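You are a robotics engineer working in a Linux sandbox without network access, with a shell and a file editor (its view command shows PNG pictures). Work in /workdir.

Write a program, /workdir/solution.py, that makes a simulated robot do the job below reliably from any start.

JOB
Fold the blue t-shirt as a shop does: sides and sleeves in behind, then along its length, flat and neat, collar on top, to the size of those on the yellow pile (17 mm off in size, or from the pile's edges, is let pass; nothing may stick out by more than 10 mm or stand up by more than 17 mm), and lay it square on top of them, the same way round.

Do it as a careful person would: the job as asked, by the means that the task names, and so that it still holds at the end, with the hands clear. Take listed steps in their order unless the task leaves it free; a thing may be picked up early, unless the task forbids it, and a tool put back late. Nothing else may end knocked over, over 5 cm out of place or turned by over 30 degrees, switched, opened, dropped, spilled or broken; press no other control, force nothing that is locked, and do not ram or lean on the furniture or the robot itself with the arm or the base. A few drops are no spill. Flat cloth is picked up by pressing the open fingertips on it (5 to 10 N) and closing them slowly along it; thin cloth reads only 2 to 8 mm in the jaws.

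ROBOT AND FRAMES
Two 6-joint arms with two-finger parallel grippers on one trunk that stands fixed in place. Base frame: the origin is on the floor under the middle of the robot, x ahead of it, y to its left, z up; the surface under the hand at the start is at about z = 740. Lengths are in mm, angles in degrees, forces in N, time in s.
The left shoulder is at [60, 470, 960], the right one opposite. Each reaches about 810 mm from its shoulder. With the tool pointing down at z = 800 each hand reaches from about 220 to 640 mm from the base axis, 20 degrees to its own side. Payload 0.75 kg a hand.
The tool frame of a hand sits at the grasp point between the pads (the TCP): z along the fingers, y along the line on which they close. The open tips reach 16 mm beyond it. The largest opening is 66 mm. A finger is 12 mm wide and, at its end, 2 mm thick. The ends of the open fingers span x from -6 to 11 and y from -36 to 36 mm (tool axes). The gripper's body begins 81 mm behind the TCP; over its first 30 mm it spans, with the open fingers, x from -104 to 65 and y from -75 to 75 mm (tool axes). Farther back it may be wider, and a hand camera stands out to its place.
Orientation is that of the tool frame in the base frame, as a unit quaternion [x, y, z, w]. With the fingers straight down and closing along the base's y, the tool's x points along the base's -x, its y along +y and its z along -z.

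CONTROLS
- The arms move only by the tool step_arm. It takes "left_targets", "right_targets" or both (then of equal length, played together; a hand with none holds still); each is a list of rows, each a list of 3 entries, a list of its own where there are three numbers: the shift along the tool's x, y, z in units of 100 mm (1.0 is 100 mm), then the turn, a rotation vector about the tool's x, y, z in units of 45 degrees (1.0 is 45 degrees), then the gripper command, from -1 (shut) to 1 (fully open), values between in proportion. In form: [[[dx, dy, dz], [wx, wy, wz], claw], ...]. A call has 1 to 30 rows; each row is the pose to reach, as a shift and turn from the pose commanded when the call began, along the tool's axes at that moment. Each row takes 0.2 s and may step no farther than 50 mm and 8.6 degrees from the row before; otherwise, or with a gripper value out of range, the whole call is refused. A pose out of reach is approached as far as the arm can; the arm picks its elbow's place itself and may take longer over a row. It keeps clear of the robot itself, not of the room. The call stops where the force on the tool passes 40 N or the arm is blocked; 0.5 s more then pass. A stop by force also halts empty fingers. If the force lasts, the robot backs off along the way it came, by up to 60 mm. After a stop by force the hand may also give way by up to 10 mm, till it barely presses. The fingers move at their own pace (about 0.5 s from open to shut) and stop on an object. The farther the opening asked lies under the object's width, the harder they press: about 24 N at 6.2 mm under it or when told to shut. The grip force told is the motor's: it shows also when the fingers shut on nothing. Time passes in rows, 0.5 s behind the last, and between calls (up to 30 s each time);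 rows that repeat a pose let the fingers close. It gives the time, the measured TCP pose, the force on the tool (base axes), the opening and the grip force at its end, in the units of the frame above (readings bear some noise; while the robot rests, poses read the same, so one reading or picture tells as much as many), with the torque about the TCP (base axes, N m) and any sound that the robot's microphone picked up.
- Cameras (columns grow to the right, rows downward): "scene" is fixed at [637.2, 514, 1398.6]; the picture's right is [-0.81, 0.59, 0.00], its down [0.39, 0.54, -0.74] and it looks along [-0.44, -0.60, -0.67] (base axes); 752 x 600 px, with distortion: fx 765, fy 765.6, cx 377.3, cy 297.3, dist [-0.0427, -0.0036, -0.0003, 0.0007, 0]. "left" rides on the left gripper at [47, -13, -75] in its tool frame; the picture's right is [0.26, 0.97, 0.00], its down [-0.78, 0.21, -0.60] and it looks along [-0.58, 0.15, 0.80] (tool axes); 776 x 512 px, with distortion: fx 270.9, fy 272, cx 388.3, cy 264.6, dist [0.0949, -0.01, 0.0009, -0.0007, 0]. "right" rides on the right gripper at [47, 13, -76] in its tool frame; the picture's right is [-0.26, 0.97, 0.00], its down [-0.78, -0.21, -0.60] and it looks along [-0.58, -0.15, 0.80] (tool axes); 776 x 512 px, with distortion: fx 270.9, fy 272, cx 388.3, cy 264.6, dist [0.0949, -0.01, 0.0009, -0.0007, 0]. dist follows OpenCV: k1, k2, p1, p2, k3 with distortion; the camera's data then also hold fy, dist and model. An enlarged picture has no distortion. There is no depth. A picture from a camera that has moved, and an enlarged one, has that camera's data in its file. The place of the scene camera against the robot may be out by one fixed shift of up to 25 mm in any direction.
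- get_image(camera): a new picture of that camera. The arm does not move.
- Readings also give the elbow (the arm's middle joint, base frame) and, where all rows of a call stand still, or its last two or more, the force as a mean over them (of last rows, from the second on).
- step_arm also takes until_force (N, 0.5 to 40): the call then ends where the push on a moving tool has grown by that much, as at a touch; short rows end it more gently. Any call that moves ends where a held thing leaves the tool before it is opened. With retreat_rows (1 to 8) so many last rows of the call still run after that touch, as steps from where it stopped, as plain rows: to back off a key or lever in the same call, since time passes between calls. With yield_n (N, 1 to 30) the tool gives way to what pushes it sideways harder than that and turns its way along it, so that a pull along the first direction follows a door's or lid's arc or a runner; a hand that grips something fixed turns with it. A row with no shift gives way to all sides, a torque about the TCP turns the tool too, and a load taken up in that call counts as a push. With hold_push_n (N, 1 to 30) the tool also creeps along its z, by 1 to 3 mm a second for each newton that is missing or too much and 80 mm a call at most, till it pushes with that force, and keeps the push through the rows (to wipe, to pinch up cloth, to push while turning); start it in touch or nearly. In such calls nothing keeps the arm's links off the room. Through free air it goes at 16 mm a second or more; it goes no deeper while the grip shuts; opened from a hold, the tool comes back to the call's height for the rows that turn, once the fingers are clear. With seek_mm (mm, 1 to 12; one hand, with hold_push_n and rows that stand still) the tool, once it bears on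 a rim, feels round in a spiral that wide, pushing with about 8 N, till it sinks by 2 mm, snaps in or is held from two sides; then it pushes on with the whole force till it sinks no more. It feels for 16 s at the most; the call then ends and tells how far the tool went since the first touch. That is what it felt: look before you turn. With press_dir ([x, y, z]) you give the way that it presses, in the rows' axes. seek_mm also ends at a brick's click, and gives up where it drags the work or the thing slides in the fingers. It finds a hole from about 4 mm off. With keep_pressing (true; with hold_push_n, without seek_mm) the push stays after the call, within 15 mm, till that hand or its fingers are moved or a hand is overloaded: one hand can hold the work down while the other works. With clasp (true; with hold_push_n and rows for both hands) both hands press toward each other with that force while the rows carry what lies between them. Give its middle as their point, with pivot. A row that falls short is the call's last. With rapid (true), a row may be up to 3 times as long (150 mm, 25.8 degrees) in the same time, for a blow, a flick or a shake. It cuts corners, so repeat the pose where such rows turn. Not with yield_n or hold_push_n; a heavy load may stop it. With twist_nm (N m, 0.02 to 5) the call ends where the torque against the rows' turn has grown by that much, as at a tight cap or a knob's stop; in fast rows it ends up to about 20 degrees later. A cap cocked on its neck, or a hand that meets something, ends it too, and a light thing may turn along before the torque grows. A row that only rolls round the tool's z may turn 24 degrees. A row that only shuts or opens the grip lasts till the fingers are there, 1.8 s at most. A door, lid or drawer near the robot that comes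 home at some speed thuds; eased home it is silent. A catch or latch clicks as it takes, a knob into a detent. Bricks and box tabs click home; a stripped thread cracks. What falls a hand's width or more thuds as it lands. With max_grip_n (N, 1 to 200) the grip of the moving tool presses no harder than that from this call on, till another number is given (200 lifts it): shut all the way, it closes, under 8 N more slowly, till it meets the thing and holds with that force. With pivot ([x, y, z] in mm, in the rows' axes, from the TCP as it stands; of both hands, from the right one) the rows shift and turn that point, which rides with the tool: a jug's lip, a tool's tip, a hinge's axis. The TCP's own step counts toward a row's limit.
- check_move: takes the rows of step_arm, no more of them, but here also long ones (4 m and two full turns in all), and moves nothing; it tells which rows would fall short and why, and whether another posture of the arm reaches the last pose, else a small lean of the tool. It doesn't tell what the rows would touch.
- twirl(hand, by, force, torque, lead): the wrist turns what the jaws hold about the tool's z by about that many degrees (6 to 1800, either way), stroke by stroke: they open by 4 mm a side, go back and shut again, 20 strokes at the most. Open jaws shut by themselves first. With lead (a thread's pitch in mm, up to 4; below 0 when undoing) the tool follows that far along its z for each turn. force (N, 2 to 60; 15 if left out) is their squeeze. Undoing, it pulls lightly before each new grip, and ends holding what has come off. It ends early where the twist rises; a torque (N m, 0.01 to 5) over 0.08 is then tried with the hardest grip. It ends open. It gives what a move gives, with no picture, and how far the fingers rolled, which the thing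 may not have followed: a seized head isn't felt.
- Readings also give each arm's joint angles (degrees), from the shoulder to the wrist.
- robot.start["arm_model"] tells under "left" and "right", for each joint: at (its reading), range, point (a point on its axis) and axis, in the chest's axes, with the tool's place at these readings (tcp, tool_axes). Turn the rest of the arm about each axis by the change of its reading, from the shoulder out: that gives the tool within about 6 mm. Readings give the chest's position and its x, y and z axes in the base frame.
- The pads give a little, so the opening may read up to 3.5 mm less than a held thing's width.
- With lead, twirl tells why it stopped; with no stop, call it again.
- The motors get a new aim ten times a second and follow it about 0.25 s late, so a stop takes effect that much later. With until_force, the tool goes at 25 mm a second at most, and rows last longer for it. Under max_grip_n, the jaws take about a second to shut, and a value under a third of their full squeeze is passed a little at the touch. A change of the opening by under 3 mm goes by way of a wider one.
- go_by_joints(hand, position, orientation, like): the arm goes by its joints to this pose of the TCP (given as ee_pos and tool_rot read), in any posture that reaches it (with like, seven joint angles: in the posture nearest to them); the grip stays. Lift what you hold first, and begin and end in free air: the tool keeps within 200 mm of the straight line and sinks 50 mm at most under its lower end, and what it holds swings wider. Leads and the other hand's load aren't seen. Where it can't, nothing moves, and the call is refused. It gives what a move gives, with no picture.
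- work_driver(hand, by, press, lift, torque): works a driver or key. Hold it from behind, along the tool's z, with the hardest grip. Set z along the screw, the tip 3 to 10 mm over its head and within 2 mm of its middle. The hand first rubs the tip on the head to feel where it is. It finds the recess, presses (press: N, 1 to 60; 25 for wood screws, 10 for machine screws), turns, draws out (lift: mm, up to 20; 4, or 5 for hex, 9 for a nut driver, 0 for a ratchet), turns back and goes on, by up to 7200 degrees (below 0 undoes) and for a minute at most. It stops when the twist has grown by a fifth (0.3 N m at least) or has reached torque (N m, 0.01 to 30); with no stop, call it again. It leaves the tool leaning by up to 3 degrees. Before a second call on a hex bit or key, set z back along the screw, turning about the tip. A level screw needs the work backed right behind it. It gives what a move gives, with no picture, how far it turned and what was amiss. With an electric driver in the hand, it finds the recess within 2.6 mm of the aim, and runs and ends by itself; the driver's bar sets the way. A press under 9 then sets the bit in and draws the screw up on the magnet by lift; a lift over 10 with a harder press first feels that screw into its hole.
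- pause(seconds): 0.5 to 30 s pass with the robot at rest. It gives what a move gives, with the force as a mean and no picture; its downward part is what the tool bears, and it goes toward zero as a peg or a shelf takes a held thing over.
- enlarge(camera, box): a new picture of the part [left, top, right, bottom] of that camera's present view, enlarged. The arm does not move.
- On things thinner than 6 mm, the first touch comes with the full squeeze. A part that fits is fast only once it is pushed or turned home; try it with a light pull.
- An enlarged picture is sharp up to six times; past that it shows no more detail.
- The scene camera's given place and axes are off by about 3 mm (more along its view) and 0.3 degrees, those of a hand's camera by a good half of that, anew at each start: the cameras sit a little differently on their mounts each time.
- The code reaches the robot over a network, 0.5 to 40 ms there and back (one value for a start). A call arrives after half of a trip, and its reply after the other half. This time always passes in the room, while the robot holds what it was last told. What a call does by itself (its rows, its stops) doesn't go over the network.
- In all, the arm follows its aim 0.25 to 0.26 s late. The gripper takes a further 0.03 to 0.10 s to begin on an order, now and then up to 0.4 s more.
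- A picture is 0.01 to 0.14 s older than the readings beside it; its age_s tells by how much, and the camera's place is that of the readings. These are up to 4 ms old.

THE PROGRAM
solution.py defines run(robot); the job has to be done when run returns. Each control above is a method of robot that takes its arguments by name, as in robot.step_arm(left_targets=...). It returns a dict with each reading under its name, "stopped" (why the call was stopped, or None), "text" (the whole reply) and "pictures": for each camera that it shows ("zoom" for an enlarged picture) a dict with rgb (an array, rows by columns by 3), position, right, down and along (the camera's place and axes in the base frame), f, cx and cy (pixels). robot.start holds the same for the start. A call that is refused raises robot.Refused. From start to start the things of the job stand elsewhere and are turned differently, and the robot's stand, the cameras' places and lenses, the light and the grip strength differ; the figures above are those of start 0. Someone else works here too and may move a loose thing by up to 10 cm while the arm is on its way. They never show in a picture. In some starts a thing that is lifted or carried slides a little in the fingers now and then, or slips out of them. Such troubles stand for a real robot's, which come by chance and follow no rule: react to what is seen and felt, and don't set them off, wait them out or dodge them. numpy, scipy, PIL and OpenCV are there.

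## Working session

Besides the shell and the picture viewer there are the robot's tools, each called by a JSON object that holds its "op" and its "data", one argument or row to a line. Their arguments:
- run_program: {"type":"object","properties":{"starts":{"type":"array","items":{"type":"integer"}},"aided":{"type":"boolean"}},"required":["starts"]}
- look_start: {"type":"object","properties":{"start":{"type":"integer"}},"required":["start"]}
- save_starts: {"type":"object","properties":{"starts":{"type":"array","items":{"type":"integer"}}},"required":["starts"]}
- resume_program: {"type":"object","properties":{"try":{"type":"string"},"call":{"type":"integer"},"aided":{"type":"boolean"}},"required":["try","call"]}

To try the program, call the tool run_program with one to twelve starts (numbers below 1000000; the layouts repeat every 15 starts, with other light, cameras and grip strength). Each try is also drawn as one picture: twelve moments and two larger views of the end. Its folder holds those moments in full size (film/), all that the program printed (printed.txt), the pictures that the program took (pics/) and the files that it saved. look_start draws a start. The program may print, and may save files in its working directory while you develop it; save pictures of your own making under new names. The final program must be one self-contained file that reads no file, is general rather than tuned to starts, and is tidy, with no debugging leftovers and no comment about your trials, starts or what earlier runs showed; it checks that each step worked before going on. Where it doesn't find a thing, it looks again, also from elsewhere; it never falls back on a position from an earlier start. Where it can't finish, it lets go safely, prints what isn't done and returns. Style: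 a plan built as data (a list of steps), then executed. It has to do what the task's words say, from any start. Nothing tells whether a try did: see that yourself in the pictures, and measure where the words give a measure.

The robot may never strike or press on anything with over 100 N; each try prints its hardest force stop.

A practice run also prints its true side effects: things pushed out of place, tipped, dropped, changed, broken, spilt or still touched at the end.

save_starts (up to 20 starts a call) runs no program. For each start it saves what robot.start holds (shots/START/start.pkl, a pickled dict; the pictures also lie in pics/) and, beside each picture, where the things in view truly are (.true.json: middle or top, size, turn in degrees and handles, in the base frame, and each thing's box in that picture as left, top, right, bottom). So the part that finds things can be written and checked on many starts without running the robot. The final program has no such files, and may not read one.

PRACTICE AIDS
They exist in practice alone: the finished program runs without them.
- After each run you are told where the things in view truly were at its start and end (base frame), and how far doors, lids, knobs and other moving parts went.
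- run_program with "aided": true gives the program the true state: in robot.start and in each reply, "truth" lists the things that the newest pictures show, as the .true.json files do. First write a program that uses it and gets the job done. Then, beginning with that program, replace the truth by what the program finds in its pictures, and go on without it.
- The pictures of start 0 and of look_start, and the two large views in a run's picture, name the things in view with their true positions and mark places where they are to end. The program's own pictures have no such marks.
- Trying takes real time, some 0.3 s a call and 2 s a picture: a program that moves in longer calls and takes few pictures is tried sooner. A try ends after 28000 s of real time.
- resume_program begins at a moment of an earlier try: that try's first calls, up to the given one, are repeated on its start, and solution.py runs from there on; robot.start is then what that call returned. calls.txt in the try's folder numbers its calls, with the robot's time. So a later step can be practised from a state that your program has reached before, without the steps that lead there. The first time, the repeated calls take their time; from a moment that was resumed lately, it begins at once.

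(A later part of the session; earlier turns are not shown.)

```bash
cd /workdir && ls runs | tail -12; for f in $(ls -d runs/11[0-9]* runs/10[5-9]* 2>/dev/null); do for l in $(find $f -name log.txt); do echo $l; grep -E "^tuck|^lane|robot's body|^zero" $l | cut -c1-170 | sed 's/^zero.*bound/bound/' ; done; done | tail -120
```

```text
114_start101
114_start104
114_start92
114_start93
114_start94
115_start75
116_start110
116_start111
116_start113
116_start116
116_start118
116_start121
runs/113_start75/log.txt
runs/114_start100/log.txt
bound -434.0 204.0 282.0 [383.2  96.6]
lane -120.0 -22.0
STOP None ["left hand out of reach, approached as far as the arm can: row 1 (row 1: the arm would meet the robot's body; short by 4.0 mm and 0.0 degrees)"]
STOP None ["left hand out of reach, approached as far as the arm can: row 1 (row 1: the arm would meet the robot's body; short by 4.0 mm and 0.0 degrees)"]
STOP None ["left hand out of reach, approached as far as the arm can: row 1 (row 1: the arm would meet the robot's body; short by 4.0 mm and 0.0 degrees)"]
STOP None ["left hand out of reach, approached as far as the arm can: row 1 (row 1: the arm would meet the robot's body; short by 4.0 mm and 0.0 degrees)"]
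STOP None ["left hand out of reach, approached as far as the arm can: row 1 (row 1: the arm would meet the robot's body; short by 4.0 mm and 0.0 degrees)"]
STOP None ["left hand out of reach, approached as far as the arm can: row 1 (row 1: the arm would meet the robot's body; short by 4.0 mm and 0.0 degrees)"]
STOP None ["left hand out of reach, approached as far as the arm can: row 1 (row 1: the arm would meet the robot's body; short by 4.0 mm and 0.0 degrees)"]
STOP None ["left hand out of reach, approached as far as the arm can: row 1 (row 1: the arm would meet the robot's body; short by 4.0 mm and 0.0 degrees)"]
STOP None ["left hand out of reach, approached as far as the arm can: row 1 (row 1: the arm would meet the robot's body; short by 4.0 mm and 0.0 degrees)"]
tuck [582. -78. 740.] [ 216. -110.  740.] 80.0
tuck [570.  80. 740.] [216.  38. 740.] 72.0
runs/114_start101/log.txt
bound -528.0 254.0 278.0 [425.3  97.4]
lane -120.0 -22.0
lane -120.0 -22.0
lane -120.0 -22.0
runs/114_start104/log.txt
bound -194.0 206.0 522.0 [427.4 342. ]
lane 22.0 10.0
STOP None ["right hand out of reach, approached as far as the arm can: row 5 (row 5: the arm would meet the robot's body; short by 4.0 mm and 0.0 degrees)"]
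STOP None ["right hand out of reach, approached as far as the arm can: row 1 (row 1: the arm would meet the robot's body; short by 4.0 mm and 0.0 degrees)"]
STOP None ["right hand out of reach, approached as far as the arm can: row 1 (row 1: the arm would meet the robot's body; short by 5.0 mm and 0.0 degrees)"]
STOP None ["right hand out of reach, approached as far as the arm can: row 1 (row 1: the arm would meet the robot's body; short by 4.0 mm and 0.0 degrees)"]
STOP None ["right hand out of reach, approached as far as the arm can: row 1 (row 1: the arm would meet the robot's body; short by 4.0 mm and 0.0 degrees)"]
STOP None ["right hand out of reach, approached as far as the arm can: row 1 (row 1: the arm would meet the robot's body; short by 4.0 mm and 0.0 degrees)"]
STOP None ["right hand out of reach, approached as far as the arm can: row 1 (row 1: the arm would meet the robot's body; short by 5.0 mm and 0.0 degrees)"]
STOP None ["right hand out of reach, approached as far as the arm can: row 1 (row 1: the arm would meet the robot's body; short by 4.0 mm and 0.0 degrees)"]
STOP None ["right hand out of reach, approached as far as the arm can: row 1 (row 1: the arm would meet the robot's body; short by 4.0 mm and 0.0 degrees)"]
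STOP None ["right hand out of reach, approached as far as the arm can: row 1 (row 1: the arm would meet the robot's body; short by 4.0 mm and 0.0 degrees)"]
tuck [ 590. -100.  740.] [224. -74. 740.] 80.0
tuck [586.  70. 740.] [218.  71. 740.] 73.0
lane -7.0 0.0
runs/114_start92/log.txt
bound -392.0 206.0 326.0 [522.9 151. ]
lane -78.0 -5
tuck [ 588. -136.  740.] [226. -86. 740.] 80.0
tuck [590.  32. 740.] [222.  46. 740.] 80.0
runs/114_start93/log.txt
bound -290.0 208.0 426.0 [398.5 256. ]
lane -49.0 -5
tuck [ 592. -110.  740.] [222. -90. 740.] 80.0
tuck [596.  62. 740.] [220.  58. 740.] 72.0
runs/114_start94/log.txt
bound -342.0 204.0 378.0 [453.6 185.7]
lane -70.0 -5
tuck [596. -90. 740.] [226. -85. 740.] 79.0
tuck [596.  78. 740.] [220.  54. 740.] 80.0
STOP None ["left hand out of reach, approached as far as the arm can: row 4 (row 4: the arm would meet the robot's body; short by 5.0 mm and 0.0 degrees)"]
runs/115_start75/log.txt
runs/116_start110/log.txt
bound -432.0 204.0 278.0 [432.9 138.6]
lane -120.0 -22.0
tuck [580. -66. 740.] [ 220. -132.  740.] 66.9
STOP None ["left hand out of reach, approached as far as the arm can: row 2 (row 2: the arm would meet the robot's body; short by 16.0 mm and 0.0 degrees)"]
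STOP None ["left hand out of reach, approached as far as the arm can: row 1 (row 1: the arm would meet the robot's body; short by 3.0 mm and 0.0 degrees)"]
STOP None ["left hand out of reach, approached as far as the arm can: row 1 (row 1: the arm would meet the robot's body; short by 4.0 mm and 0.0 degrees)"]
STOP None ["left hand out of reach, approached as far as the arm can: row 1 (row 1: the arm would meet the robot's body; short by 4.0 mm and 0.0 degrees)"]
STOP None ["left hand out of reach, approached as far as the arm can: row 1 (row 1: the arm would meet the robot's body; short by 4.0 mm and 0.0 degrees)"]
STOP None ["left hand out of reach, approached as far as the arm can: row 1 (row 1: the arm would meet the robot's body; short by 4.0 mm and 0.0 degrees)"]
STOP None ["left hand out of reach, approached as far as the arm can: row 1 (row 1: the arm would meet the robot's body; short by 4.0 mm and 0.0 degrees)"]
STOP None ["left hand out of reach, approached as far as the arm can: row 1 (row 1: the arm would meet the robot's body; short by 4.0 mm and 0.0 degrees)"]
STOP None ["left hand out of reach, approached as far as the arm can: row 1 (row 1: the arm would meet the robot's body; short by 5.0 mm and 0.0 degrees)"]
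STOP None ["left hand out of reach, approached as far as the arm can: row 1 (row 1: the arm would meet the robot's body; short by 4.0 mm and 0.0 degrees)"]
tuck [588. -80. 740.] [ 222. -134.  740.] 65.9
STOP None ["left hand out of reach, approached as far as the arm can: row 2 (row 2: the arm would meet the robot's body; short by 6.0 mm and 0.0 degrees)"]
STOP None ["left hand out of reach, approached as far as the arm can: row 1 (row 1: the arm would meet the robot's body; short by 4.0 mm and 0.0 degrees)"]
STOP None ["left hand out of reach, approached as far as the arm can: row 1 (row 1: the arm would meet the robot's body; short by 4.0 mm and 0.0 degrees)"]
STOP None ["left hand out of reach, approached as far as the arm can: row 1 (row 1: the arm would meet the robot's body; short by 4.0 mm and 0.0 degrees)"]
STOP None ["left hand out of reach, approached as far as the arm can: row 1 (row 1: the arm would meet the robot's body; short by 4.0 mm and 0.0 degrees)"]
STOP None ["left hand out of reach, approached as far as the arm can: row 1 (row 1: the arm would meet the robot's body; short by 4.0 mm and 0.0 degrees)"]
STOP None ["left hand out of reach, approached as far as the arm can: row 1 (row 1: the arm would meet the robot's body; short by 4.0 mm and 0.0 degrees)"]
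STOP None ["left hand out of reach, approached as far as the arm can: row 1 (row 1: the arm would meet the robot's body; short by 5.0 mm and 0.0 degrees)"]
STOP None ["left hand out of reach, approached as far as the arm can: row 1 (row 1: the arm would meet the robot's body; short by 4.0 mm and 0.0 degrees)"]
tuck [588. -96. 740.] [ 222.  -133.5  740. ] 65.4
STOP None ["left hand out of reach, approached as far as the arm can: row 2 (row 2: the arm would meet the robot's body; short by 9.0 mm and 0.0 degrees)"]
STOP None ["left hand out of reach, approached as far as the arm can: row 1 (row 1: the arm would meet the robot's body; short by 4.0 mm and 0.0 degrees)"]
STOP None ["left hand out of reach, approached as far as the arm can: row 1 (row 1: the arm would meet the robot's body; short by 4.0 mm and 0.0 degrees)"]
STOP None ["left hand out of reach, approached as far as the arm can: row 1 (row 1: the arm would meet the robot's body; short by 5.0 mm and 0.0 degrees)"]
STOP None ["left hand out of reach, approached as far as the arm can: row 1 (row 1: the arm would meet the robot's body; short by 4.0 mm and 0.0 degrees)"]
STOP None ["left hand out of reach, approached as far as the arm can: row 1 (row 1: the arm would meet the robot's body; short by 4.0 mm and 0.0 degrees)"]
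STOP None ["left hand out of reach, approached as far as the arm can: row 1 (row 1: the arm would meet the robot's body; short by 4.0 mm and 0.0 degrees)"]
STOP None ["left hand out of reach, approached as far as the arm can: row 1 (row 1: the arm would meet the robot's body; short by 4.0 mm and 0.0 degrees)"]
STOP None ["left hand out of reach, approached as far as the arm can: row 1 (row 1: the arm would meet the robot's body; short by 5.0 mm and 0.0 degrees)"]
STOP None ["left hand out of reach, approached as far as the arm can: row 1 (row 1: the arm would meet the robot's body; short by 4.0 mm and 0.0 degrees)"]
lane -120.0 -22.0
runs/116_start111/log.txt
bound -292.0 204.0 430.0 [469.6 268.3]
lane -64.0 -16.0
tuck [584. -72. 740.] [220. -95. 740.] 79.0
tuck [588.  72. 740.] [222.  54. 740.] 78.0
runs/116_start113/log.txt
bound -290.0 210.0 428.0 [414.  249.9]
lane -54.0 -5
tuck [592. -92. 740.] [226. -91. 740.] 73.0
STOP None ["left hand out of reach, approached as far as the arm can: row 1 (row 1: the arm would meet the robot's body; short by 4.0 mm and 0.0 degrees)"]
STOP None ["left hand out of reach, approached as far as the arm can: row 1 (row 1: the arm would meet the robot's body; short by 4.0 mm and 0.0 degrees)"]
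STOP None ["left hand out of reach, approached as far as the arm can: row 1 (row 1: the arm would meet the robot's body; short by 4.0 mm and 0.0 degrees)"]
STOP None ["left hand out of reach, approached as far as the arm can: row 1 (row 1: the arm would meet the robot's body; short by 4.0 mm and 0.0 degrees)"]
STOP None ["left hand out of reach, approached as far as the arm can: row 1 (row 1: the arm would meet the robot's body; short by 4.0 mm and 0.0 degrees)"]
STOP None ["left hand out of reach, approached as far as the arm can: row 1 (row 1: the arm would meet the robot's body; short by 4.0 mm and 0.0 degrees)"]
tuck [602.  56. 740.] [226.  58. 740.] 74.0
runs/116_start116/log.txt
bound -518.0 258.0 280.0 [426.8  97.6]
lane -120.0 -22.0
tuck [ 606. -134.  740.] [ 270. -146.  740.] 67.9
tuck [608.  -1. 740.] [270.   0. 740.] 80.0
runs/116_start118/log.txt
bound -336.0 206.0 376.0 [482.4 217.4]
lane -68.0 -5
tuck [576. -94. 740.] [ 218. -108.  740.] 67.0
tuck [586.  58. 740.] [218.  74. 740.] 60.0
runs/116_start121/log.txt
bound -192.0 206.0 532.0 [393.6 348.9]
lane 24.0 10.0
tuck [594. -90. 740.] [222. -83. 740.] 77.0
tuck [612.  58. 740.] [220.  68. 740.] 76.0
```

```bash
cd /workdir && for s in 110 116 118 113; do echo == $s; grep -E "^flat|^hem|^peek flat|^widths" runs/116_start$s/log.txt | cut -c1-330 | head -9; done; grep -n -A3 "^tuck" runs/116_start113/log.txt | head -5; awk '/^tuck/{c++} c==1' runs/116_start113/log.txt | head -30 | cut -c1-200
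```

```text
== 110
hem {'left': array([287. ,   3.2]), 'right': array([ 303.6, -285.5])} 289.2 3.2 print 0.0
widths [6.3, 5.5]
hem {'left': array([550.9,  65.3]), 'right': array([250.5,  76.7])} 300.6 -92.1 print 520.0
widths [1.1, 1.9]
peek flat [array([ 294.,  146., 1151.]), array([ 297., -190., 1155.])] [[[171.0, 103.0, 750.0], [218.0, -192.0, 746.0], [555.0, -234.0, 756.0], [531.0, 92.0, 757.0]], [589.0, -5.0, 744.0], 799.0] [([431.0, 208.0], -87.0)]
flat 175.0 [426. 364.] collar 6.0 1560.0 left [106, 110, 114, 106, 108, 107, 110, 111] right [-204, -195, -188, -184, -178, -213, -236, -196]
peek flat [array([ 296.,  144., 1152.]), array([ 296., -190., 1154.])] [[[179.0, 105.0, 749.0], [222.0, -193.0, 746.0], [563.0, -230.0, 756.0], [535.0, 89.0, 760.0]], [609.0, -9.0, 742.0], 799.0] [([431.0, 208.0], -87.0)]
flat 177.0 [438. 356.] collar -7.9 1284.0 left [104, 108, 112, 106, 108, 108, 106, 111] right [-205, -196, -190, -184, -178, -211, -231, -209]
peek flat [array([ 295.,  145., 1151.]), array([ 296., -189., 1155.])] [[[187.0, 106.0, 749.0], [220.0, -192.0, 746.0], [558.0, -238.0, 756.0], [541.0, 89.0, 755.0]], [610.0, -27.0, 742.0], 791.0] [([431.0, 208.0], -87.0)]
== 116
hem {'left': array([290.2,   0.2]), 'right': array([ 302.4, -300.5])} 301.0 2.3 print 0.0
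widths [3.6, 4.3]
hem {'left': array([565. ,  96.9]), 'right': array([251. ,  99.1])} 313.9 -90.4 print 1072.0
hem {'left': array([549.6, 100. ]), 'right': array([248.4, 105.7])} 301.2 -91.0 print 1016.0
widths [4.1, 4.8]
peek flat [array([ 296.,  145., 1152.]), array([ 294., -188., 1156.])] [[[221.0, 75.0, 708.0], [239.0, -207.0, 705.0], [569.0, -209.0, 758.0], [556.0, 90.0, 770.0]], [625.0, -56.0, 742.0], 774.0] [([436.0, 215.0], -89.0)]
flat 221.0 [414. 386.] collar -61.9 880.0 left [90, 96, 98, 100, 104, 116, 130, 48] right [-216, -213, -212, -210, -210, -233, -252, -170]
widths [2.4, 2.9]
peek flat [array([ 296.,  144., 1151.]), array([ 295., -187., 1155.])] [[[223.0, 64.0, 708.0], [239.0, -124.0, 716.0], [554.0, -129.0, 744.0], [555.0, 81.0, 767.0]], [623.0, -68.0, 742.0], 772.0] [([436.0, 215.0], -89.0)]
== 118
hem {'left': array([315. ,  92.9]), 'right': array([ 305. , -193.2])} 286.2 -2.0 print 0.0
widths [4.9, 4.2]
hem {'left': array([559.6,  62. ]), 'right': array([262.7,  74.9])} 297.1 -92.4 print 916.0
widths [2.4, 3.8]
peek flat [array([ 294.,  164., 1154.]), array([ 295., -172., 1155.])] [[[191.0, 119.0, 756.0], [206.0, -157.0, 765.0], [483.0, -209.0, 741.0], [541.0, 115.0, 756.0]], [598.0, -20.0, 742.0], 772.0] [([463.0, 288.0], -87.0)]
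flat 179.0 [428. 394.] collar -21.9 740.0 left [130, 130, 132, 132, 132, 143, 157, 115] right [-174, -175, -175, -176, -174, -221, -195, -144]
widths [1.4, 3.1]
peek flat [array([ 294.,  164., 1153.]), array([ 296., -172., 1154.])] [[[199.0, 115.0, 751.0], [195.0, -44.0, 742.0], [544.0, -62.0, 741.0], [550.0, 109.0, 755.0]], [609.0, -26.0, 742.0], 768.0] [([463.0, 288.0], -87.0)]
flat 185.0 [432. 260.] collar -25.9 884.0 left [124, 126, 128, 126, 123, 134, 150, 116] right [-94, -94, -92, -94, -96, -96, -96, -100]
== 113
hem {'left': array([302.5, 116.6]), 'right': array([ 290.6, -182.7])} 299.5 -2.2 print 1192.0
widths [3.0, 3.4]
peek flat [array([ 293.,  165., 1154.]), array([ 296., -173., 1154.])] [[[197.0, 159.0, 748.0], [222.0, -148.0, 741.0], [506.0, -174.0, 741.0], [523.0, 180.0, 741.0]], [616.0, -14.0, 742.0], 774.0] [([413.0, 272.0], -88.0)]
flat 199.0 [428. 390.] collar -19.9 1216.0 left [152, 152, 150, 148, 148, 174, 182, 124] right [-162, -166, -166, -168, -168, -186, -203, -146]
widths [2.9, 6.5]
peek flat [array([ 293.,  165., 1154.]), array([ 297., -171., 1153.])] [[[200.0, 139.0, 751.0], [217.0, -61.0, 751.0], [525.0, -65.0, 741.0], [522.0, 180.0, 741.0]], [622.0, -21.0, 742.0], 772.0] [([413.0, 272.0], -88.0)]
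flat 193.0 [440. 298.] collar -41.9 1244.0 left [132, 132, 132, 132, 132, 174, 181, 135] right [-110, -109, -106, -104, -102, -102, -101, -100]
widths [3.0, 6.7]
peek flat [array([ 293.,  165., 1155.]), array([ 296., -172., 1154.])] [[[210.0, 10.0, 742.0], [225.0, -45.0, 750.0], [529.0, -64.0, 741.0], [552.0, 23.0, 741.0]], [627.0, -7.0, 742.0], 772.0] [([413.0, 272.0], -88.0)]
237:tuck [592. -92. 740.] [226. -91. 740.] 73.0
238-  t=169.8 r=533 #125 r [583. -92. 828.] err [ -4.6   0.9 -10.3] rot 1 w 64.8 F [-1.5, -2.2, 1.7] q [ 43.  52.  59. -34.  47.  62.]
239-  t=169.8 r=533 #125 l [229. -90. 831.] err [  2.3   6.4 -12.4] rot 1 w 65.9 F [-2.6, 10.9, 0.9] q [-69.  62.  32. -12.  88. -78.]
240-  t=170.7 r=533 #126 r [583. -92. 793.] err [-3.9 -0.5 -9.7] rot 1 w 64.8 F [0.1, 1.4, 1.3] q [ 43.  56.  59. -36.  43.  65.]
--
tuck [592. -92. 740.] [226. -91. 740.] 73.0
  t=169.8 r=533 #125 r [583. -92. 828.] err [ -4.6   0.9 -10.3] rot 1 w 64.8 F [-1.5, -2.2, 1.7] q [ 43.  52.  59. -34.  47.  62.]
  t=169.8 r=533 #125 l [229. -90. 831.] err [  2.3   6.4 -12.4] rot 1 w 65.9 F [-2.6, 10.9, 0.9] q [-69.  62.  32. -12.  88. -78.]
  t=170.7 r=533 #126 r [583. -92. 793.] err [-3.9 -0.5 -9.7] rot 1 w 64.8 F [0.1, 1.4, 1.3] q [ 43.  56.  59. -36.  43.  65.]
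  t=170.7 r=533 #126 l [229. -90. 796.] err [ 2.4  3.2 -6.9] rot 0 w 65.9 F [1.0, -2.2, 2.0] q [-69.  64.  35. -12.  83. -77.]
  t=172.0 r=534 #127 r [587. -92. 818.] err [ -9.7  -4.5 -31.8] rot 2 w 33.8 F [0.9, 0.9, -3.6] q [ 43.  54.  57. -34.  46.  62.]
  t=172.0 r=534 #127 l [227. -94. 818.] err [  1.1   8.8 -22.8] rot 2 w 34.0 F [-1.1, 6.6, -0.8] q [-70.  64.  32. -12.  87. -79.]
  t=173.5 r=537 #128 r [587. -92. 767.] err [-4.7 -2.3 -8.9] rot 0 w 33.8 F [-5.6, -4.8, 4.4] q [ 43.  59.  57. -37.  42.  66.]
  t=173.5 r=537 #128 l [227. -94. 767.] err [  2.2   6.1 -10.4] rot 1 w 34.0 F [-2.0, 7.0, 1.9] q [-70.  67.  34. -12.  81. -77.]
  t=174.2 r=541 #129 r [587. -92. 763.] err [-3.5 -1.5 -5.3] rot 0 w 33.8 F [-5.6, -4.7, 7.2] q [ 43.  60.  57. -37.  42.  66.]
  t=174.2 r=541 #129 l [227. -94. 763.] err [ 2.6  4.1 -7.6] rot 1 w 34.0 F [-0.3, -0.7, 1.8] q [-70.  68.  34. -12.  81. -77.]
  t=174.9 r=545 #130 r [587. -92. 759.] err [-2.1 -0.9 -0.9] rot 1 w 33.8 F [-4.1, -4.5, 8.6] q [ 43.  60.  57. -37.  41.  67.]
  t=174.9 r=545 #130 l [227. -94. 759.] err [ 2.6  4.2 -7.2] rot 0 w 34.0 F [-0.3, -0.9, 2.5] q [-70.  68.  34. -12.  80. -77.]
  t=175.7 r=549 #131 l [227. -94. 755.] err [ 2.2  4.4 -4.7] rot 1 w 34.0 F [-2.6, 7.4, 4.5] q [-70.  69.  34. -12.  80. -77.]
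  t=176.4 r=554 #132 l [227. -94. 751.] err [ 2.2  4.4 -0.7] rot 1 w 34.0 F [-2.1, 6.5, 5.7] q [-70.  69.  34. -12.  80. -77.]
STOP None ["left hand out of reach, approached as far as the arm can: row 1 (row 1: the arm would meet the robot's body; short by 4.0 mm and 0.0 degrees)"]
  t=177.1 r=557 #133 l [227. -94. 747.] err [2.2 4.4 3.3] rot 1 w 34.0 F [-1.1, 6.0, 6.7] q [-70.  69.  34. -12.  79. -77.]
STOP None ["left hand out of reach, approached as far as the arm can: row 1 (row 1: the arm would meet the robot's body; short by 4.0 mm and 0.0 degrees)"]
  t=177.8 r=561 #134 l [227. -94. 743.] err [2.2 4.4 7.3] rot 1 w 34.0 F [-1.9, 6.3, 5.9] q [-70.  70.  34. -12.  79. -77.]
STOP None ["left hand out of reach, approached as far as the arm can: row 1 (row 1: the arm would meet the robot's body; short by 4.0 mm and 0.0 degrees)"]
  t=178.5 r=565 #135 r [587. -92. 755.] err [-0.7  0.2  2.9] rot 1 w 33.8 F [-6.2, -4.2, 11.2] q [ 43.  61.  57. -38.  41.  67.]
  t=178.5 r=565 #135 l [227. -94. 739.] err [ 2.3  4.  11.3] rot 1 w 34.0 F [-1.5, 6.4, 5.5] q [-70.  70.  33. -12.  79. -77.]
STOP None ["left hand out of reach, approached as far as the arm can: row 1 (row 1: the arm would meet the robot's body; short by 4.0 mm and 0.0 degrees)"]
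  t=179.2 r=568 #136 l [227. -94. 735.] err [ 2.3  4.  15.3] rot 1 w 34.0 F [-1.4, 6.2, 6.5] q [-70.  71.  33. -12.  79. -77.]
STOP None ["left hand out of reach, approached as far as the arm can: row 1 (row 1: the arm would meet the robot's body; short by 4.0 mm and 0.0 degrees)"]
  t=179.9 r=572 #137 l [227. -94. 731.] err [ 2.3  4.  19.3] rot 1 w 34.0 F [-1.5, 6.3, 6.4] q [-70.  71.  33. -12.  78. -77.]
STOP None ["left hand out of reach, approached as far as the arm can: row 1 (row 1: the arm would meet the robot's body; short by 4.0 mm and 0.0 degrees)"]
pinch miss {'right': array([3.6, 0.8, 4.3]), 'left': array([-0.2,  0.8, -5.8])}
  t=187.1 r=611 #138 r [587. -92. 755.] err [1.5 0.8 2.6] rot 1 w 6.5 F [-5.0, -4.8, 8.8] q [ 43.  61.  57. -38.  41.  67.]
  t=187.1 r=611 #138 l [227. -94. 731.] err [ 1.6  2.9 19.2] rot 1 w 2.9 F [-2.0, 4.7, 5.5] q [-70.  71.  33. -12.  78. -77.]
```

```bash
cd /workdir && awk '/^tuck/{c++} c==1' runs/116_start110/log.txt | grep -v "^STOP" | grep -v " r \[" | head -22 | cut -c1-200; grep "pinch miss" runs/116_start110/log.txt | tail -3;  awk '/^tuck/{c++} c==1' runs/116_start116/log.txt | grep -v " r \[" | head -14 | cut -c1-200; awk '/^tuck/{c++} c==1' runs/116_start118/log.txt | grep -v " r \[" | head -12 | cut -c1-200; grep -E "^zero" runs/116_start110/log.txt
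```

```text
tuck [580. -66. 740.] [ 220. -132.  740.] 66.9
  t=223.8 r=745 #146 l [ 223. -128.  830.] err [  0.6   6.9 -14.5] rot 2 w 63.6 F [-2.5, 11.4, 1.0] q [ -70.   60.   38.  -16.   74. -117.]
  t=224.7 r=746 #147 l [ 223. -128.  795.] err [1.6 3.6 7.1] rot 1 w 63.6 F [-0.1, 0.6, 1.6] q [ -70.   62.   40.  -17.   70. -116.]
  t=226.2 r=751 #148 l [ 222. -132.  803.] err [0.5 6.7 3.2] rot 2 w 33.7 F [-3.8, 12.0, 0.8] q [ -70.   63.   37.  -16.   72. -116.]
  t=227.7 r=754 #149 l [ 222. -132.  752.] err [2.1 3.9 8.8] rot 1 w 33.7 F [-0.1, -1.4, 1.3] q [ -70.   67.   37.  -17.   67. -115.]
  t=228.4 r=757 #150 l [ 222. -132.  748.] err [ 2.2  3.6 11.8] rot 1 w 33.7 F [1.4, -1.8, 2.2] q [ -70.   68.   37.  -17.   66. -115.]
  t=229.1 r=760 #151 l [ 222. -132.  744.] err [ 2.1  3.9 14.7] rot 1 w 33.7 F [-0.3, -1.6, 1.8] q [ -70.   68.   37.  -17.   66. -115.]
  t=229.9 r=763 #152 l [ 222. -132.  740.] err [ 2.1  3.9 18.7] rot 1 w 33.7 F [1.0, -0.9, 1.6] q [ -70.   69.   37.  -17.   66. -115.]
  t=230.6 r=766 #153 l [ 222. -132.  736.] err [ 2.1  3.9 22.7] rot 1 w 33.7 F [0.2, -1.5, 2.5] q [ -70.   69.   37.  -17.   65. -114.]
  t=231.3 r=768 #154 l [ 222. -132.  732.] err [ 2.   4.4 26.2] rot 1 w 33.7 F [0.4, -1.1, 1.9] q [ -70.   70.   37.  -17.   65. -114.]
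  t=232.0 r=771 #155 l [ 222. -132.  728.] err [ 2.   4.4 30.2] rot 1 w 33.7 F [0.1, -1.2, 2.1] q [ -70.   70.   36.  -17.   65. -114.]
  t=232.7 r=774 #156 l [ 222. -132.  724.] err [ 2.   4.4 34.2] rot 1 w 33.7 F [1.3, -0.8, 1.6] q [ -70.   71.   36.  -17.   65. -114.]
  t=233.5 r=777 #157 l [ 222. -132.  720.] err [ 2.   4.4 38.2] rot 1 w 33.7 F [0.1, 0.5, 1.7] q [ -70.   71.   36.  -17.   64. -114.]
  t=234.2 r=779 #158 l [ 222. -132.  716.] err [ 0.9  4.1 42.2] rot 1 w 33.7 F [-0.4, -0.1, 1.4] q [ -70.   72.   36.  -17.   64. -114.]
pinch miss {'right': array([6.6, 6.6, 7.9]), 'left': array([-0.7,  0.4,  3.1])}
  t=241.7 r=808 #159 l [ 222. -132.  716.] err [-0.7  6.8 37.4] rot 2 w 0.0 F [-0.6, 4.2, 1.6] q [ -70.   72.   36.  -17.   64. -114.]
  t=242.9 r=814 #160 l [ 222. -132.  718.] err [-1.2  7.9 35.7] rot 2 w 28.1 F [-2.5, 8.2, 0.9] q [ -70.   72.   36.  -17.   64. -114.]
  t=244.6 r=820 #161 l [ 235. -115.  825.] err [-6.3  6.4 17.3] rot 4 w 28.1 F [0.4, -0.1, -3.1] q [ -68.   57.   44.  -17.   71. -114.]
SETBACK the fingers did not get the cloth
peek setback [array([ 226., -112.,  827.]), array([546., -75., 819.])] [[[179.0, 105.0, 749.0], [222.0, -193.0, 746.0], [563.0, -230.0, 756.0], [535.0, 89.0, 760.0]], [609.0, -9.0, 742.0], 799.0] [([4
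  t=246.0 r=822 #163 l [ 235. -115.  825.] err [-4.8  5.  23.7] rot 3 w 65.9 F [-0.3, 2.8, -1.9] q [ -68.   57.   44.  -17.   71. -114.]
  t=247.5 r=823 #164 l [ 233. -106.  931.] err [-3.5  0.2 25.4] rot 3 w 65.9 F [2.0, -8.4, 0.9] q [ -68.   42.   54.  -18.   69. -113.]
pinch miss {'right': array([6.6, 6.6, 7.9]), 'left': array([-0.7,  0.4,  3.1])}
pinch miss {'right': array([2.3, 2.8, 7.8]), 'left': array([-1. ,  3.4, -1.2])}
pinch miss {'right': array([4.2, 1.9, 7.3]), 'left': array([-2.4,  2.3,  0.3])}
tuck [ 606. -134.  740.] [ 270. -146.  740.] 67.9
  t=235.9 r=780 #170 l [ 270. -138.  829.] err [ 2.9  4.5 -8. ] rot 2 w 64.8 F [-0.3, -0.3, 2.4] q [-68.  51.  57. -15.  47.  31.]
  t=236.9 r=781 #171 l [ 270. -138.  794.] err [ 2.2  5.4 -8.4] rot 2 w 64.8 F [0.2, -1.1, 1.0] q [-68.  55.  58. -16.  43.  33.]
  t=238.1 r=781 #172 l [ 268. -144.  818.] err [ -0.2   9.7 -22.9] rot 3 w 33.8 F [-2.0, 4.5, -0.2] q [-68.  54.  55. -15.  46.  31.]
  t=239.7 r=785 #173 l [ 268. -144.  767.] err [ 2.6  3.8 -2.6] rot 1 w 33.8 F [-2.6, 7.7, 8.0] q [-68.  59.  55. -16.  41.  33.]
pinch miss {'right': array([1.4, 0.8, 5.4]), 'left': array([ 0.5, -1.9,  9.3])}
  t=243.7 r=806 #176 l [ 268. -144.  767.] err [ 3.2  2.1 -2.4] rot 1 w 2.4 F [-1.2, 2.7, 6.2] q [-68.  59.  55. -16.  41.  33.]
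widths [2.4, 2.9]
  t=246.8 r=822 #177 l [267. -17. 861.] err [  0.3   4.1 -17.7] rot 2 w 2.4 F [4.1, -5.1, -1.8] q [-62.  28.  95. -24.  35.  46.]
peek up [array([267., -20., 828.]), array([604.,   4., 866.])] [[[221.0, 74.0, 708.0], [245.0, -42.0, 756.0], [548.0, -71.0, 750.0], [554.0, 84.0, 768.0]], [623.0, -9.0, 790.0], 876.0] [([436.0, 215.0
  t=249.4 r=838 #179 l [ 267. -118.  788.] err [  2.6   9.4 -12.6] rot 2 w 2.4 F [-2.5, 6.5, 1.3] q [-67.  51.  66. -18.  38.  36.]
  t=251.1 r=847 #180 l [ 275. -154.  777.] err [ 6.3  7.9 -8.4] rot 1 w 2.2 F [-2.5, 9.3, 4.5] q [-68.  60.  49. -15.  45.  32.]
  t=252.4 r=853 #181 l [ 275. -154.  779.] err [  6.3   7.7 -10.9] rot 2 w 28.1 F [-1.1, 5.8, 3.7] q [-68.  60.  49. -15.  45.  32.]
  t=254.1 r=861 #182 l [ 275. -121.  881.] err [ -6.1   2.5 -26.5] rot 3 w 28.3 F [3.3, -6.7, -2.4] q [-66.  44.  60. -15.  51.  32.]
tuck [576. -94. 740.] [ 218. -108.  740.] 67.0
  t=255.2 r=885 #173 l [ 221. -106.  831.] err [  0.6   6.4 -11.8] rot 4 w 64.0 F [-3.4, 11.6, 1.4] q [-70.  62.  33. -12.  84. -97.]
  t=256.1 r=886 #174 l [ 221. -106.  796.] err [ 2.6  2.9 -7.2] rot 3 w 64.0 F [0.4, -0.5, 1.2] q [-70.  64.  36. -12.  79. -96.]
  t=257.3 r=887 #175 l [ 219. -110.  818.] err [  2.3   5.4 -12.2] rot 3 w 33.9 F [-3.9, 11.1, 0.2] q [-71.  64.  32. -12.  83. -97.]
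  t=258.9 r=890 #176 l [ 219. -110.  767.] err [ 2.   2.1 -1.4] rot 2 w 33.6 F [-0.9, 4.5, 7.1] q [-71.  67.  34. -12.  77. -95.]
  t=259.6 r=893 #177 l [ 219. -110.  763.] err [2.2 1.8 1.5] rot 2 w 33.6 F [-1.4, 4.1, 9.0] q [-71.  68.  34. -12.  77. -95.]
pinch miss {'right': array([ 2.2, -0.1,  7.1]), 'left': array([-0.4, -1.2,  8.7])}
  t=263.3 r=911 #179 l [ 219. -110.  763.] err [ 3.3 -0.4  1.4] rot 2 w 1.4 F [1.0, -2.1, 10.0] q [-71.  68.  34. -12.  77. -95.]
widths [1.4, 3.1]
  t=266.5 r=924 #180 l [217.  15. 861.] err [ -3.1   4.1 -17.3] rot 3 w 1.4 F [3.6, -6.4, -2.0] q [-66.  31.  84. -13.  64. -87.]
peek up [array([211.,  18., 828.]), array([581.,  41., 872.])] [[[195.0, 117.0, 751.0], [203.0, -12.0, 769.0], [535.0, -48.0, 741.0], [546.0, 113.0, 755.0]], [604.0, 32.0, 800.0], 880.0] [([463.0, 288
  t=269.1 r=936 #182 l [217. -85. 789.] err [  0.2   6.8 -11.3] rot 3 w 1.4 F [-2.7, 9.7, 0.8] q [-70.  57.  51. -13.  71. -93.]
zero {'left': array([ 0.7, -0. , -0. , -3.1,  1. , -1.1]), 'right': array([ 0.7,  0. ,  0. , -2.2,  1.4, -0.7])} bound -432.0 204.0 278.0 [432.9 138.6]
```

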